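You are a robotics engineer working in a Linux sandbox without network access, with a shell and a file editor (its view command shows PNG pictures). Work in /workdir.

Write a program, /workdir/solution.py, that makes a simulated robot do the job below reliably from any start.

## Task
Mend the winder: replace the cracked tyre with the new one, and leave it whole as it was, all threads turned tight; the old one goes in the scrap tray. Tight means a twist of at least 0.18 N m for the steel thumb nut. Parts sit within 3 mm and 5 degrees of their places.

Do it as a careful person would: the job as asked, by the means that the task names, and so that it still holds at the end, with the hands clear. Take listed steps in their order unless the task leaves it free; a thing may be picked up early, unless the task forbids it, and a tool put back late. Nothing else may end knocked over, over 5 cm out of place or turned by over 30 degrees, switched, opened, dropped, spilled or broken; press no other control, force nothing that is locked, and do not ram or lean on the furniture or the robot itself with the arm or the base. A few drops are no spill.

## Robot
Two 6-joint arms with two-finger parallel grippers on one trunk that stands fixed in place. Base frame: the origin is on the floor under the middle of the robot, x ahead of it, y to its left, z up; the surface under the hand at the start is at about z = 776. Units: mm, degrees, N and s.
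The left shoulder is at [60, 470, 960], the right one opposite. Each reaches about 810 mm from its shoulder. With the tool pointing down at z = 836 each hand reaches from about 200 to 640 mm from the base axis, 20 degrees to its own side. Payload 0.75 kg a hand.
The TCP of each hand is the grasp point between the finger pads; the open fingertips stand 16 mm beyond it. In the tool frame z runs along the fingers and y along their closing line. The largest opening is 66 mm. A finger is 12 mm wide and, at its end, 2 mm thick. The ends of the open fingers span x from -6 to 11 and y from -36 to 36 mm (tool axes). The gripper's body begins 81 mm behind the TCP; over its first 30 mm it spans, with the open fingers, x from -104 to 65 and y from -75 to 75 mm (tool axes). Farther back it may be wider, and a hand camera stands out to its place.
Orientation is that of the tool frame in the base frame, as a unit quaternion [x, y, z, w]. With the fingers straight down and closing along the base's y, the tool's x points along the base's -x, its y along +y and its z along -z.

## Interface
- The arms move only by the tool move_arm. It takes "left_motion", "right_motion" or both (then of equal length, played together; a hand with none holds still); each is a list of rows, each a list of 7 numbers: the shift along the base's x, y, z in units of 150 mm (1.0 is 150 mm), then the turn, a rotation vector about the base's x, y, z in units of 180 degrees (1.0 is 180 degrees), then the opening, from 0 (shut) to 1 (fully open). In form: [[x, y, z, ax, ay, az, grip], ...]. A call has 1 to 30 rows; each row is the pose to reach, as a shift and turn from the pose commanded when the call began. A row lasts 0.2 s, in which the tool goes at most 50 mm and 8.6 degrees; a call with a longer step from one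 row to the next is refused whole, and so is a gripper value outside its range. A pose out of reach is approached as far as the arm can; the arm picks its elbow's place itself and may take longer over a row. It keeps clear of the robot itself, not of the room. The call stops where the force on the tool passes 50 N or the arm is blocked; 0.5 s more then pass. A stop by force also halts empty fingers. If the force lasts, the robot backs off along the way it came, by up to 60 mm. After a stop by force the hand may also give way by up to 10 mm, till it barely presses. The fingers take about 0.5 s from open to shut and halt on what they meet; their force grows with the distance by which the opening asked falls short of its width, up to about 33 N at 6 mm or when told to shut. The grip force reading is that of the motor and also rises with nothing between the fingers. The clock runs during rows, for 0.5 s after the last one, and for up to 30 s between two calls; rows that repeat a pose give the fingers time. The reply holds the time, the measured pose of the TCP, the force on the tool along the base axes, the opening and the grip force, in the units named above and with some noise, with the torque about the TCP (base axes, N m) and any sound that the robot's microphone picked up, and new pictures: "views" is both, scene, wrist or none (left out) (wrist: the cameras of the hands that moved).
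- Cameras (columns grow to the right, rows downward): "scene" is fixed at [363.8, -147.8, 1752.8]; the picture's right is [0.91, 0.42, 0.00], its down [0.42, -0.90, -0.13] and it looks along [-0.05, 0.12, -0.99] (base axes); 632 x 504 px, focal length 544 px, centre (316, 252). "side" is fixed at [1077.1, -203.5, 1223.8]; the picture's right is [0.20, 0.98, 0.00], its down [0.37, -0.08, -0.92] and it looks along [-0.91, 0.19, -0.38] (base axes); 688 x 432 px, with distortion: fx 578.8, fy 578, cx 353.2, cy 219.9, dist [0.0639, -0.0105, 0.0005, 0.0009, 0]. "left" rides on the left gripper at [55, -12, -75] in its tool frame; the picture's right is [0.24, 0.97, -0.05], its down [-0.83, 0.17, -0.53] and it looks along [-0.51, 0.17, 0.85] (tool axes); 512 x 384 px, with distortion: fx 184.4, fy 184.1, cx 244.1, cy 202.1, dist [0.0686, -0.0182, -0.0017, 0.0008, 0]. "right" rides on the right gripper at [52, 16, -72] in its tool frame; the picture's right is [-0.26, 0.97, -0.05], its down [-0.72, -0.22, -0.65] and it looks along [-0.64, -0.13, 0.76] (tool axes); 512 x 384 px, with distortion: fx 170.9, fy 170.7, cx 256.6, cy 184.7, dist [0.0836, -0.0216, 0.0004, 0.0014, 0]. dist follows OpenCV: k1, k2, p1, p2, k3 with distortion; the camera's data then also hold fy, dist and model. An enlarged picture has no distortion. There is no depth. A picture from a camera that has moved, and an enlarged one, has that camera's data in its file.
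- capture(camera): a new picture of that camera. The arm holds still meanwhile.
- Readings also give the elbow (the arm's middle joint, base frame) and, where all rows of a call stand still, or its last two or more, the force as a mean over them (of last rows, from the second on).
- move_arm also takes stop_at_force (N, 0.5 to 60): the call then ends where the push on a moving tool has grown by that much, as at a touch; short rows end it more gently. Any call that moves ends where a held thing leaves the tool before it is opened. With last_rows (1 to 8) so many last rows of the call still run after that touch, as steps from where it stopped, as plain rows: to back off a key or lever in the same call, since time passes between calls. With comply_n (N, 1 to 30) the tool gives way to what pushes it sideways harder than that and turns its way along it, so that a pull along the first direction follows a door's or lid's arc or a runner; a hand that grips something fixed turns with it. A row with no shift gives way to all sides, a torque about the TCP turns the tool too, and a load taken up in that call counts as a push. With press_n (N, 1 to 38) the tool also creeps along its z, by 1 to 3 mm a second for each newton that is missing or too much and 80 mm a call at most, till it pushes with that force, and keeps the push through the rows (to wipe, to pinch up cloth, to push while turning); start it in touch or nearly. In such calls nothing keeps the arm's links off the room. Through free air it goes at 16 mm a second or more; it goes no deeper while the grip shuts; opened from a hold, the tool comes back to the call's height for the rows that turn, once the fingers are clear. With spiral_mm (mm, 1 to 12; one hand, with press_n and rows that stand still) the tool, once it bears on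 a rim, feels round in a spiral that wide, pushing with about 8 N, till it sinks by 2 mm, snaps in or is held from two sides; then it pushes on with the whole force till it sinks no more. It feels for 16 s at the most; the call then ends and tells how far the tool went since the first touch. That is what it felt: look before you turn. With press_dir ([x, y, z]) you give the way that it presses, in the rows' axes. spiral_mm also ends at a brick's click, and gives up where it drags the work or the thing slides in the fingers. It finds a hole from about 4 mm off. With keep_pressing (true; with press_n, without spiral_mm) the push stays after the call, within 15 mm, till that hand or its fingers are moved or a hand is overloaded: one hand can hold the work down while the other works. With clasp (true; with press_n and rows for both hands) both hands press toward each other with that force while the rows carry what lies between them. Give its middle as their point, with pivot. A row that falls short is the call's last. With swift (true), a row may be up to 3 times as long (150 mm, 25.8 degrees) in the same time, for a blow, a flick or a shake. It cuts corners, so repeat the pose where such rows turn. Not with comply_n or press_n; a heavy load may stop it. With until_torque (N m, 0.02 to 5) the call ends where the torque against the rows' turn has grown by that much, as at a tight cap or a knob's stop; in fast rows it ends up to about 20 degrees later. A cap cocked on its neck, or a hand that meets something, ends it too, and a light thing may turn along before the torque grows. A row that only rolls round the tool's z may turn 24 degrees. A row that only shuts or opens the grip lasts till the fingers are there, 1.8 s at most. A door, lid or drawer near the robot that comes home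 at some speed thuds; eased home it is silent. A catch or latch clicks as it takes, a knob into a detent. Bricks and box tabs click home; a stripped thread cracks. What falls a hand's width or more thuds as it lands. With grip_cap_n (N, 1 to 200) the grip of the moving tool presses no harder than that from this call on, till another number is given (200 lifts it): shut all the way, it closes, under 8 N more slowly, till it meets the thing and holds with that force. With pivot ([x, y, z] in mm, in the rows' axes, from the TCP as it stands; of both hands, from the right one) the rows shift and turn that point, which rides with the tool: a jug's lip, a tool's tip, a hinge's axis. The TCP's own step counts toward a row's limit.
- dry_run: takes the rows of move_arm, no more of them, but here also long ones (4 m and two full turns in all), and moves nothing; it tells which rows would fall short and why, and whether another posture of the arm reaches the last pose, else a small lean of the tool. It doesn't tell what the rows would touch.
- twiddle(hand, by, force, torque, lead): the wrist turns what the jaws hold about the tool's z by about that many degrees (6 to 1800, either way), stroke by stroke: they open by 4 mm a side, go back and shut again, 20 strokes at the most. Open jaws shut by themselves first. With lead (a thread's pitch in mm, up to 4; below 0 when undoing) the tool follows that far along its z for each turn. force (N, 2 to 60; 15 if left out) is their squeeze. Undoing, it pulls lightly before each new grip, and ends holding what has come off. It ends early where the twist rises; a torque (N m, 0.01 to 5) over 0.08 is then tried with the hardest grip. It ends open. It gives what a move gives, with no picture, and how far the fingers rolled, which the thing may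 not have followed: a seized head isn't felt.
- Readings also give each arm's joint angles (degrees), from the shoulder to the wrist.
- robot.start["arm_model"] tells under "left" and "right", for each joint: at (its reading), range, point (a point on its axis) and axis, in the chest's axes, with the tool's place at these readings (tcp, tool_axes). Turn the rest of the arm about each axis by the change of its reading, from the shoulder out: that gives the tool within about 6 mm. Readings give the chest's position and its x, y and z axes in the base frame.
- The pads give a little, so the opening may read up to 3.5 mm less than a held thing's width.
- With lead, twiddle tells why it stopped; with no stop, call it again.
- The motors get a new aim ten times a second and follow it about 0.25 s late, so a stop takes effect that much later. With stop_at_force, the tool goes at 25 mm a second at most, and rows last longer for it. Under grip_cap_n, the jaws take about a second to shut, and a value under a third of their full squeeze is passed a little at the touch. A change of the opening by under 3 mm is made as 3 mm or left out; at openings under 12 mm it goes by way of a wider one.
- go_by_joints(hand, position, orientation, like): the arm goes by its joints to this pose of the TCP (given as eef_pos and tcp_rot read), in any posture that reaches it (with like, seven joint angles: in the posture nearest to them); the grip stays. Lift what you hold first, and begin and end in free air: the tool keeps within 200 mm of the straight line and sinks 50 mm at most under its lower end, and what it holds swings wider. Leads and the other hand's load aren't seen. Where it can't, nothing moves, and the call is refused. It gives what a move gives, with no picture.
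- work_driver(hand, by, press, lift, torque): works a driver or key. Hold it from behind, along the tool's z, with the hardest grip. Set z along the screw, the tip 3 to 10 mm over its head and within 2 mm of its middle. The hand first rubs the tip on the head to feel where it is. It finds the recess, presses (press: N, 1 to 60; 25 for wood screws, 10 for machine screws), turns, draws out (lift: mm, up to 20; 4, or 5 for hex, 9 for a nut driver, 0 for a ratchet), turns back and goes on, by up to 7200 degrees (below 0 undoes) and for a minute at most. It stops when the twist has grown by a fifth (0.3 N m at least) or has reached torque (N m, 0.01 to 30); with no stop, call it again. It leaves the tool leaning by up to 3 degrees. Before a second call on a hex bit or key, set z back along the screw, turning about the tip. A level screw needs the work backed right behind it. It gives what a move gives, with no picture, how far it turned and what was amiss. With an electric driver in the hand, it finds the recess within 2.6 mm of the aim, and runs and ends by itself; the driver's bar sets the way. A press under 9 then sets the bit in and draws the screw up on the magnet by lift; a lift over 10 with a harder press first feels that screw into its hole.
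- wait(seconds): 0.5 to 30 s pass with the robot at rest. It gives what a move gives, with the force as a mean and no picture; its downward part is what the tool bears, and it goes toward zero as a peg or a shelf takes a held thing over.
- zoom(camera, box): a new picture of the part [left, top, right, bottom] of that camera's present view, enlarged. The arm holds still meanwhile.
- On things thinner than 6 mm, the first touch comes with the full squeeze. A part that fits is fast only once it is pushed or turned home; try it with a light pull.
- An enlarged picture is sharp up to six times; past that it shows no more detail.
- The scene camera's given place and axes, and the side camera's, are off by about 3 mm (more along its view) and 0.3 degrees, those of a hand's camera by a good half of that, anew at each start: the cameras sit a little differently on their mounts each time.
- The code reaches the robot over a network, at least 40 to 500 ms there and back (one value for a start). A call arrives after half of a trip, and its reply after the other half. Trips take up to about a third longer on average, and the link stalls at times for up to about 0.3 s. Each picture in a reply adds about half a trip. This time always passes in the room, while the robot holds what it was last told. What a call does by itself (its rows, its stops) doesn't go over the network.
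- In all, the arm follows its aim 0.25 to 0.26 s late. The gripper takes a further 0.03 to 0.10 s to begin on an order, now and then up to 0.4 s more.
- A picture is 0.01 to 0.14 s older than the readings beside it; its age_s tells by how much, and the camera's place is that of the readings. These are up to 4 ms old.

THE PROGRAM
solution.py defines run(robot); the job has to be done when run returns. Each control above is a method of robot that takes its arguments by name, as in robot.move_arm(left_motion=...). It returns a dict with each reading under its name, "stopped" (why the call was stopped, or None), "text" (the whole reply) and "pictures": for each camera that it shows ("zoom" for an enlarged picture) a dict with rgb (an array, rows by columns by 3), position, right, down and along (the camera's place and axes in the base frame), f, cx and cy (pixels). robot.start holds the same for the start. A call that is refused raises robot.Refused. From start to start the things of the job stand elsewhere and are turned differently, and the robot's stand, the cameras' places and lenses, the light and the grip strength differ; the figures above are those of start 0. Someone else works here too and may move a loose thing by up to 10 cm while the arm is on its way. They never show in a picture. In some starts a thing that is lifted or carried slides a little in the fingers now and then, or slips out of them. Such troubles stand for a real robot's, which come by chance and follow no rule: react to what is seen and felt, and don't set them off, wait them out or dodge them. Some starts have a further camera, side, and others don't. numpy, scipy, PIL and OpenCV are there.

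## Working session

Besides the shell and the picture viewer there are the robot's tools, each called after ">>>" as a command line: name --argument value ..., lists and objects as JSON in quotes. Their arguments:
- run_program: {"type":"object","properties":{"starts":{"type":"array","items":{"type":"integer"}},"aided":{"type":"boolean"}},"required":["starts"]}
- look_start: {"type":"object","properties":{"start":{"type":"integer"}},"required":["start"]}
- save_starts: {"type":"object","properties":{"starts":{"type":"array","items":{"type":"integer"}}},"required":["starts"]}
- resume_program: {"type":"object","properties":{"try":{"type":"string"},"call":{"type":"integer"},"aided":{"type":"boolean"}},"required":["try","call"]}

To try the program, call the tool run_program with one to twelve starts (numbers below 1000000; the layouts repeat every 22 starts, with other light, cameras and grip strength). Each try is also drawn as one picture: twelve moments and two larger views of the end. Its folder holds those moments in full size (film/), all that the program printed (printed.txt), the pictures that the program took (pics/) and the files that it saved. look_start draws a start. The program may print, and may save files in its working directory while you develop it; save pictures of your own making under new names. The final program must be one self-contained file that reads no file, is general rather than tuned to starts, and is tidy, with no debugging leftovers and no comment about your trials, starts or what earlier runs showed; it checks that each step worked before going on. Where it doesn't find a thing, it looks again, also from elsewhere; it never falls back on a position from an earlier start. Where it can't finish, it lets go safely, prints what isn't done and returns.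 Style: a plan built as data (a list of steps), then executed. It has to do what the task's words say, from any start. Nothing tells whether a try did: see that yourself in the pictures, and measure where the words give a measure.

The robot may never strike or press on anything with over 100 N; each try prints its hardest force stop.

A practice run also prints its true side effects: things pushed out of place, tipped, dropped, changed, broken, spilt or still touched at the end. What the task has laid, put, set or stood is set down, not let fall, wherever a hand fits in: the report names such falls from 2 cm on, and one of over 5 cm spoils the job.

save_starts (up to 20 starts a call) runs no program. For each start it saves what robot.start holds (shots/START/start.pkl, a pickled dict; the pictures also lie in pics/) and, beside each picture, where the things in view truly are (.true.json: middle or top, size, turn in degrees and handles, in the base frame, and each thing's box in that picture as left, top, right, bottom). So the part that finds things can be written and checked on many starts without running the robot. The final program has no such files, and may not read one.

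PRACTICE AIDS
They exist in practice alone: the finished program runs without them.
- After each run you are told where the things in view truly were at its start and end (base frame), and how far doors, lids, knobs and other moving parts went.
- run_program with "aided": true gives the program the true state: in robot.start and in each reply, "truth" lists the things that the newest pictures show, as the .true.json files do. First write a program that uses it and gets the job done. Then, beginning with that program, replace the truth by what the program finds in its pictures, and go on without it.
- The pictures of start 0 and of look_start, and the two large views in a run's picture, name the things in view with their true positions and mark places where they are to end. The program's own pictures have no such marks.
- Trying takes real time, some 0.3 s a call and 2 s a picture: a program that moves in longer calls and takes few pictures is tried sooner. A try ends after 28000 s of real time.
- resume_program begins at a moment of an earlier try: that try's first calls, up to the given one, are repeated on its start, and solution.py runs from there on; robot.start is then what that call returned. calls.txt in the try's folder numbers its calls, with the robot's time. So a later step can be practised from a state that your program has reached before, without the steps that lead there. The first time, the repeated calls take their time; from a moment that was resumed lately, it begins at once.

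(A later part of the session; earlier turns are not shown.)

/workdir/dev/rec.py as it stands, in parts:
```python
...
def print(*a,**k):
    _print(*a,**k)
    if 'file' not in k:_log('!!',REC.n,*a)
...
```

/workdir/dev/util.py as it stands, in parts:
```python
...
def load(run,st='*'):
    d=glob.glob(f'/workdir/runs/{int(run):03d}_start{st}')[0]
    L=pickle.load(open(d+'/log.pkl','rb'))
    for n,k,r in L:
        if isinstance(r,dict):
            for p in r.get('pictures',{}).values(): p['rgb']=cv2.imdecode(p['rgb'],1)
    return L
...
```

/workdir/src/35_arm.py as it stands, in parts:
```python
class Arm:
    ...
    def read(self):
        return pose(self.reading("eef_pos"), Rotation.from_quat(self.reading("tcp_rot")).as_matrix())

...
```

```bash
cd /workdir && python3 - <<'E'
import re,numpy as np,pickle
num=lambda s:np.array([float(x) for x in re.findall(r'-?\d+\.?\d*',s)])
sup={}
for s in range(12):
    t=open(f'/workdir/runs/018_start{s}/trace.txt').read().split('\n');step=0;lv=[];sl=[];off=[];fin=[]
    for l in t:
        if l.startswith('=='):step=int(l.split()[1])
        m=re.search(r'fit#(\d+) (\w+) ([\d.]+) n\d+ moved (.*)',l)
        if m:
            sup.setdefault((m[2],step if m[2]!='sight' else 0),[]).append((float(m[3]),s,int(m[1])))
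            v=num(m[4])
            if m[2]=='inspect_load' and (np.abs(v[:3]).max()>1.5 or np.abs(v[3:]).max()>3):sl.append(f'[st{step} #{m[1]} {m[3]} {m[4]}]')
        if step==1 and ' gauge [' in l:lv.append(l.split()[-1][:4])
        if step==1 and 'inspect_load in' in l:lv.append('T%.1f'%num(l)[8])
        if step==9 and ' gauge [' in l:fin.append(l.split()[-1][:4])
        if step==7 and 'inspect_load in' in l:off.append('%.1f'%num(l)[8])
        if 'calibrate table' in l:size=l.split()[5]
    print(s,size,*lv,'| start',*off[2:5],'| end',*fin,'\n     ',*sl)
for k,v in sorted(sup.items()):v.sort();print(k,len(v),v[:3],'med',v[len(v)//2][0])
E
```

```text
0 1.007 56.3 56.1 56.3 57.0 57.7 58.7 T59.9 59.5 T60.9 60.5 T61.8 61.4 T62.3 62.3 T68.1 | start 62.4 62.3 62.2 | end 56.4 56.0 
      [st7 #95 0.80 [0.2 0.6 1.7] [0.5 0.3 0. ]]
1 0.973 55.9 55.8 56.1 56.9 57.9 58.9 T58.0 59.8 T58.5 60.5 T59.5 61.3 T60.3 62.2 T66.3 | start 60.1 59.1 59.3 | end 55.9 56.0 
     
2 1.026 56.3 55.7 56.6 56.9 57.5 58.8 T60.0 59.4 T61.3 60.2 T61.9 60.9 T70.5 | start 62.4 62.8 62.8 | end 56.2 55.6 
      [st1 #22 0.84 [ 1.9  0.2 -0.8] [-0.2 -0.7 -0. ]] [st1 #33 0.84 [ 1.1  1.7 -0.5] [ 0. -1. -0.]] [st1 #37 0.85 [ 2.   0.6 -1. ] [-0.1 -0.5 -0. ]]
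3 1.052 56.2 55.7 55.8 56.7 57.6 58.5 59.4 T62.7 60.2 T63.9 61.0 T72.7 | start 64.0 63.7 63.6 | end 56.0 55.9 
      [st4 #49 0.90 [ 0.5 -1.3  2.3] [-0.1  0.4  0. ]]
4 1.041 56.3 56.3 56.1 56.7 57.7 58.4 59.1 T62.7 59.9 T64.3 60.8 T71.4 | start 63.4 63.3 69.1 | end 56.5 55.8 
     
5 0.993 56.1 56.0 56.1 56.3 57.1 58.0 58.9 T58.9 59.6 T59.7 60.4 T60.7 61.4 T61.6 62.0 T69.6 | start 61.4 60.5 60.4 | end 56.2 56.1 
      [st3 #54 0.79 [-0.3  0.2 -0.5] [-3.1  2.1 -0. ]] [st5 #70 0.88 [-1.3  1.6 -5.2] [1.  0.1 0. ]]
6 1.029 56.3 55.9 55.9 56.7 57.6 58.5 59.2 T62.5 60.0 T63.5 60.7 T64.1 61.6 T71.5 | start 63.9 63.2 63.0 | end 56.3 56.1 
      [st7 #85 0.81 [-0.3 -0.2 -1.7] [-0.2  2.  -0. ]]
7 1.020 56.7 56.2 56.3 57.0 57.8 58.7 T59.9 59.6 T60.9 60.4 T61.3 61.4 T67.8 | start 61.8 62.0 62.0 | end 56.2 56.0 
      [st6 #74 0.76 [ 0.1 -2.2  0.4] [-0.3  0.9 -0. ]] [st7 #91 0.88 [ 1.7  0.2 -0.4] [ 0.2  0.3 -0. ]]
8 0.978 56.1 56.1 56.2 56.1 56.8 57.6 58.5 59.4 T58.9 60.3 T66.6 | start 58.1 58.1 58.4 | end 55.9 55.7 
      [st1 #26 0.83 [ 2.  -0.2 -0.1] [ 0.8 -1.  -0. ]] [st3 #38 0.80 [-0.4  0.4 -0.9] [-1.8  3.1 -0. ]]
9 1.014 56.3 56.2 56.2 56.7 57.5 58.4 59.3 T60.8 60.2 T61.6 61.0 T67.8 | start 61.0 60.0 60.2 | end 56.0 55.5 
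      [st1 #32 0.81 [ 0.2 -0.  -2.1] [ 0.1 -1.1 -0. ]]
10 0.982 56.2 55.8 55.9 56.5 57.2 58.2 59.0 T58.6 60.1 T65.1 | start 58.4 58.4 58.3 | end 56.0 55.8 
      [st1 #24 0.87 [ 1.9  1.  -0.4] [-3.  -0.8 -0. ]] [st3 #36 0.85 [ 0.4  0.2 -0.7] [-1.3 -3.1  0. ]]
11 1.031 56.2 56.0 56.0 56.7 57.6 58.5 59.3 T61.9 60.1 T63.0 60.9 T70.9 | start 63.6 62.5 62.1 | end 56.2 56.1 
      [st3 #39 0.70 [-0.1 -0.1  1.9] [ 0.3 -0.2 -0. ]]
('calibrate_camera', 1) 24 [(0.86, 3, 4), (0.87, 5, 4), (0.87, 8, 4)] med 0.95
('calibrate_camera', 4) 10 [(0.76, 0, 49), (0.87, 0, 48), (0.89, 7, 45)] med 0.95
('calibrate_camera', 5) 10 [(0.73, 6, 53), (0.76, 6, 54), (0.78, 9, 57)] med 0.83
('find_winder', 0) 24 [(0.37, 2, 0), (0.39, 9, 0), (0.4, 6, 0)] med 0.82
('find_winder', 8) 2 [(0.44, 8, 105), (0.9, 8, 106)] med 0.9
('gauge', 1) 112 [(0.7, 0, 14), (0.71, 0, 16), (0.73, 0, 18)] med 0.8
('gauge', 5) 12 [(0.67, 11, 61), (0.7, 0, 73), (0.73, 4, 61)] med 0.74
('gauge', 6) 12 [(0.74, 4, 73), (0.74, 11, 73), (0.75, 3, 76)] med 0.76
('gauge', 8) 98 [(0.71, 4, 128), (0.71, 6, 110), (0.72, 4, 132)] med 0.79
('gauge', 9) 24 [(0.72, 6, 116), (0.73, 2, 118), (0.74, 0, 119)] med 0.77
('inspect_load', 1) 43 [(0.73, 6, 28), (0.74, 4, 28), (0.75, 0, 26)] med 0.83
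('inspect_load', 2) 13 [(0.56, 9, 33), (0.61, 4, 33), (0.64, 11, 33)] med 0.71
('inspect_load', 3) 24 [(0.67, 6, 43), (0.69, 0, 46), (0.69, 7, 41)] med 0.74
('inspect_load', 4) 24 [(0.78, 11, 46), (0.8, 6, 50), (0.87, 1, 52)] med 0.92
('inspect_load', 5) 36 [(0.58, 0, 71), (0.61, 4, 59), (0.63, 7, 67)] med 0.87
('inspect_load', 6) 36 [(0.7, 9, 87), (0.71, 7, 79), (0.71, 8, 72)] med 0.77
('inspect_load', 7) 75 [(0.74, 3, 88), (0.76, 3, 90), (0.77, 0, 99)] med 0.82
('recognise', 0) 12 [(0.62, 6, 2), (0.79, 7, 2), (0.8, 11, 2)] med 0.91
('recognise', 2) 16 [(0.64, 0, 40), (0.66, 4, 34), (0.67, 11, 34)] med 0.73
('recognise', 3) 20 [(0.74, 9, 42), (0.74, 9, 46), (0.76, 9, 43)] med 0.83
('recognise', 4) 12 [(0.83, 2, 56), (0.85, 5, 62), (0.86, 3, 51)] med 0.88
('recognise', 5) 45 [(0.07, 7, 55), (0.09, 0, 59), (0.19, 1, 59)] med 0.93
('recognise', 6) 41 [(0.39, 9, 76), (0.81, 3, 67), (0.81, 4, 62)] med 0.85
('recognise', 7) 36 [(0.65, 6, 81), (0.66, 0, 87), (0.66, 0, 88)] med 0.75
('sight', 0) 667 [(0.18, 2, 29), (0.19, 2, 30), (0.19, 2, 114)] med 0.86
```

```bash
cd /workdir && cat dev/lay.py | head -20; python3 - <<'E'
import sys;sys.path.insert(0,'/workdir/dev')
from util import *
def things(n):
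    T={}
    for f in glob.glob(f'/workdir/shots/{n}/**/*.true.json',recursive=True):
        j=json.load(open(f))
        for t in (j if isinstance(j,list) else j.get('things')):T[t['name']]=t
    return T
for n in range(18):
    a,b=things(n),things(n+22)
    print(n,*[(x[k]['centre'],x[k]['yaw']) for k in('steel thumb nut','new tyre') for x in(a,b) if k in x])
st=pickle.load(open('/workdir/shots/0/start.pkl','rb'));print(st['arm_model']['left']['range'],st['arm_model']['right']['range'])
print([ (k,v.get('size')) for k,v in things(0).items()])
E
```

```text
exec(open('dev/util.py').read())
def things(n):
    T={}
    for f in glob.glob(f'shots/{n}/pics/000_*.true.json'):
        for t in json.load(open(f))['things']: T[t['name']]=t
    return T
if __name__=='__main__':
  ims=[]
  for n in range(40):
    S=pickle.load(open(f'shots/{n}/start.pkl','rb'));T=things(n)
    sh=[Chain(S,s).shoulder for s in('left','right')]
    d=lambda k:[int(norm(np.array(T[k]['centre'][:2])-s[:2])) for s in sh] if k in T else None
    print(n,sh[0].round(),'spindle',d('steel thumb nut'),'tray',d('scrap tray'),'new',d('new tyre'),'yaw',T['table bobbin winder']['yaw'],T['new tyre'].get('tilt',''))
    v=View(S['pictures']['scene']);z=T['table bobbin winder']['foot_top_z'][0]
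    X,Y=np.meshgrid(np.arange(750,200,-2.),np.arange(550,-550,-2.),indexing='ij')
    im=v.sample(v.project(np.dstack([X,Y,X*0+z]))).astype(np.uint8)[:,:,::-1].copy()
    for s in sh:
        for r in(585,660):cv2.circle(im,(int((550-s[1])/2),int((750-s[0])/2)),r//2,(0,255,0) if r<600 else (255,0,255),1)
    cv2.putText(im,str(n),(5,22),0,.7,(0,0,255),2);ims.append(im)
  sheet(ims[:24],4,500,ratio=.5)
0 ([406.0, -57.0, 840.0], -40.0) ([406.0, -57.0, 840.0], -40.0) ([471.0, -271.0, 789.0], 9.0) ([471.0, -271.0, 789.0], 9.0)
1 ([394.0, 22.0, 838.0], -141.0) ([394.0, 22.0, 838.0], -141.0) ([431.0, -165.0, 788.0], 9.0) ([431.0, -165.0, 788.0], 9.0)
2 ([458.0, -33.0, 844.0], -104.0) ([458.0, -33.0, 844.0], -104.0) ([469.0, -190.0, 792.0], -176.0) ([469.0, -190.0, 792.0], -176.0)
3 ([437.0, 26.0, 837.0], -68.0) ([437.0, 26.0, 837.0], -68.0) ([376.0, 261.0, 784.0], 53.0) ([376.0, 261.0, 784.0], 53.0)
4 ([408.0, -134.0, 843.0], -99.0) ([408.0, -134.0, 843.0], -99.0) ([396.0, 79.0, 790.0], 133.0) ([396.0, 79.0, 790.0], 133.0)
5 ([410.0, -21.0, 840.0], -82.0) ([410.0, -21.0, 840.0], -82.0) ([495.0, 213.0, 789.0], 35.0) ([495.0, 213.0, 789.0], 35.0)
6 ([347.0, -92.0, 836.0], -91.0) ([346.0, -92.0, 836.0], -91.0) ([360.0, 152.0, 781.0], 38.0) ([360.0, 152.0, 781.0], 38.0)
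7 ([400.0, 77.0, 854.0], -103.0) ([400.0, 78.0, 854.0], -103.0) ([483.0, 266.0, 795.0], 27.0) ([483.0, 266.0, 795.0], 27.0)
8 ([418.0, -66.0, 838.0], -93.0) ([418.0, -66.0, 838.0], -93.0) ([450.0, -251.0, 789.0], 27.0) ([450.0, -251.0, 789.0], 27.0)
9 ([426.0, -38.0, 854.0], -88.0) ([426.0, -38.0, 854.0], -88.0) ([550.0, 206.0, 795.0], -166.0) ([549.0, 206.0, 795.0], -166.0)
10 ([349.0, 15.0, 841.0], -90.0) ([349.0, 15.0, 841.0], -90.0) ([458.0, -172.0, 792.0], 70.0) ([458.0, -172.0, 792.0], 70.0)
11 ([403.0, -150.0, 856.0], -99.0) ([403.0, -150.0, 856.0], -99.0) ([461.0, 95.0, 802.0], -138.0) ([461.0, 94.0, 802.0], -138.0)
12 ([419.0, -3.0, 846.0], -83.0) ([419.0, -3.0, 846.0], -83.0) ([403.0, -160.0, 793.0], 69.0) ([403.0, -160.0, 793.0], 69.0)
13 ([419.0, -12.0, 852.0], -104.0) ([419.0, -12.0, 852.0], -104.0) ([577.0, 179.0, 800.0], 111.0) ([577.0, 179.0, 800.0], 111.0)
14 ([477.0, -62.0, 841.0], -88.0) ([477.0, -62.0, 841.0], -88.0) ([382.0, 61.0, 792.0], -47.0) ([382.0, 61.0, 792.0], -47.0)
15 ([477.0, 64.0, 835.0], -85.0) ([477.0, 64.0, 835.0], -85.0) ([582.0, 181.0, 785.0], 131.0) ([582.0, 181.0, 785.0], 131.0)
16 ([429.0, 11.0, 848.0], -105.0) ([429.0, 11.0, 848.0], -105.0) ([481.0, -206.0, 795.0], -80.0) ([481.0, -206.0, 795.0], -80.0)
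17 ([418.0, -14.0, 836.0], -84.0) ([418.0, -14.0, 836.0], -84.0) ([546.0, -243.0, 786.0], 105.0) ([546.0, -243.0, 786.0], 105.0)
[[-175.0, 175.0], [-104.0, 70.0], [0.0, 0.0], [2.0, 178.0], [-175.0, 175.0], [-105.0, 126.0], [-175.0, 175.0]] [[-175.0, 175.0], [-104.0, 70.0], [0.0, 0.0], [2.0, 178.0], [-175.0, 175.0], [-105.0, 126.0], [-175.0, 175.0]]
[('table bobbin winder', [182.0, 96.0, 65.0]), ('new tyre', [46.0, 46.0, 11.0]), ('brass clamp disc', [36.0, 36.0, 9.0]), ('steel thumb nut', [25.0, 25.0, 13.0]), ('cracked tyre', [46.0, 46.0, 11.0]), ('scrap', [129.0, 108.0]), ('scrap tray', [136.0, 114.0, 23.0]), ('spare tyre board', [114.0, 99.0, 8.0])]
```

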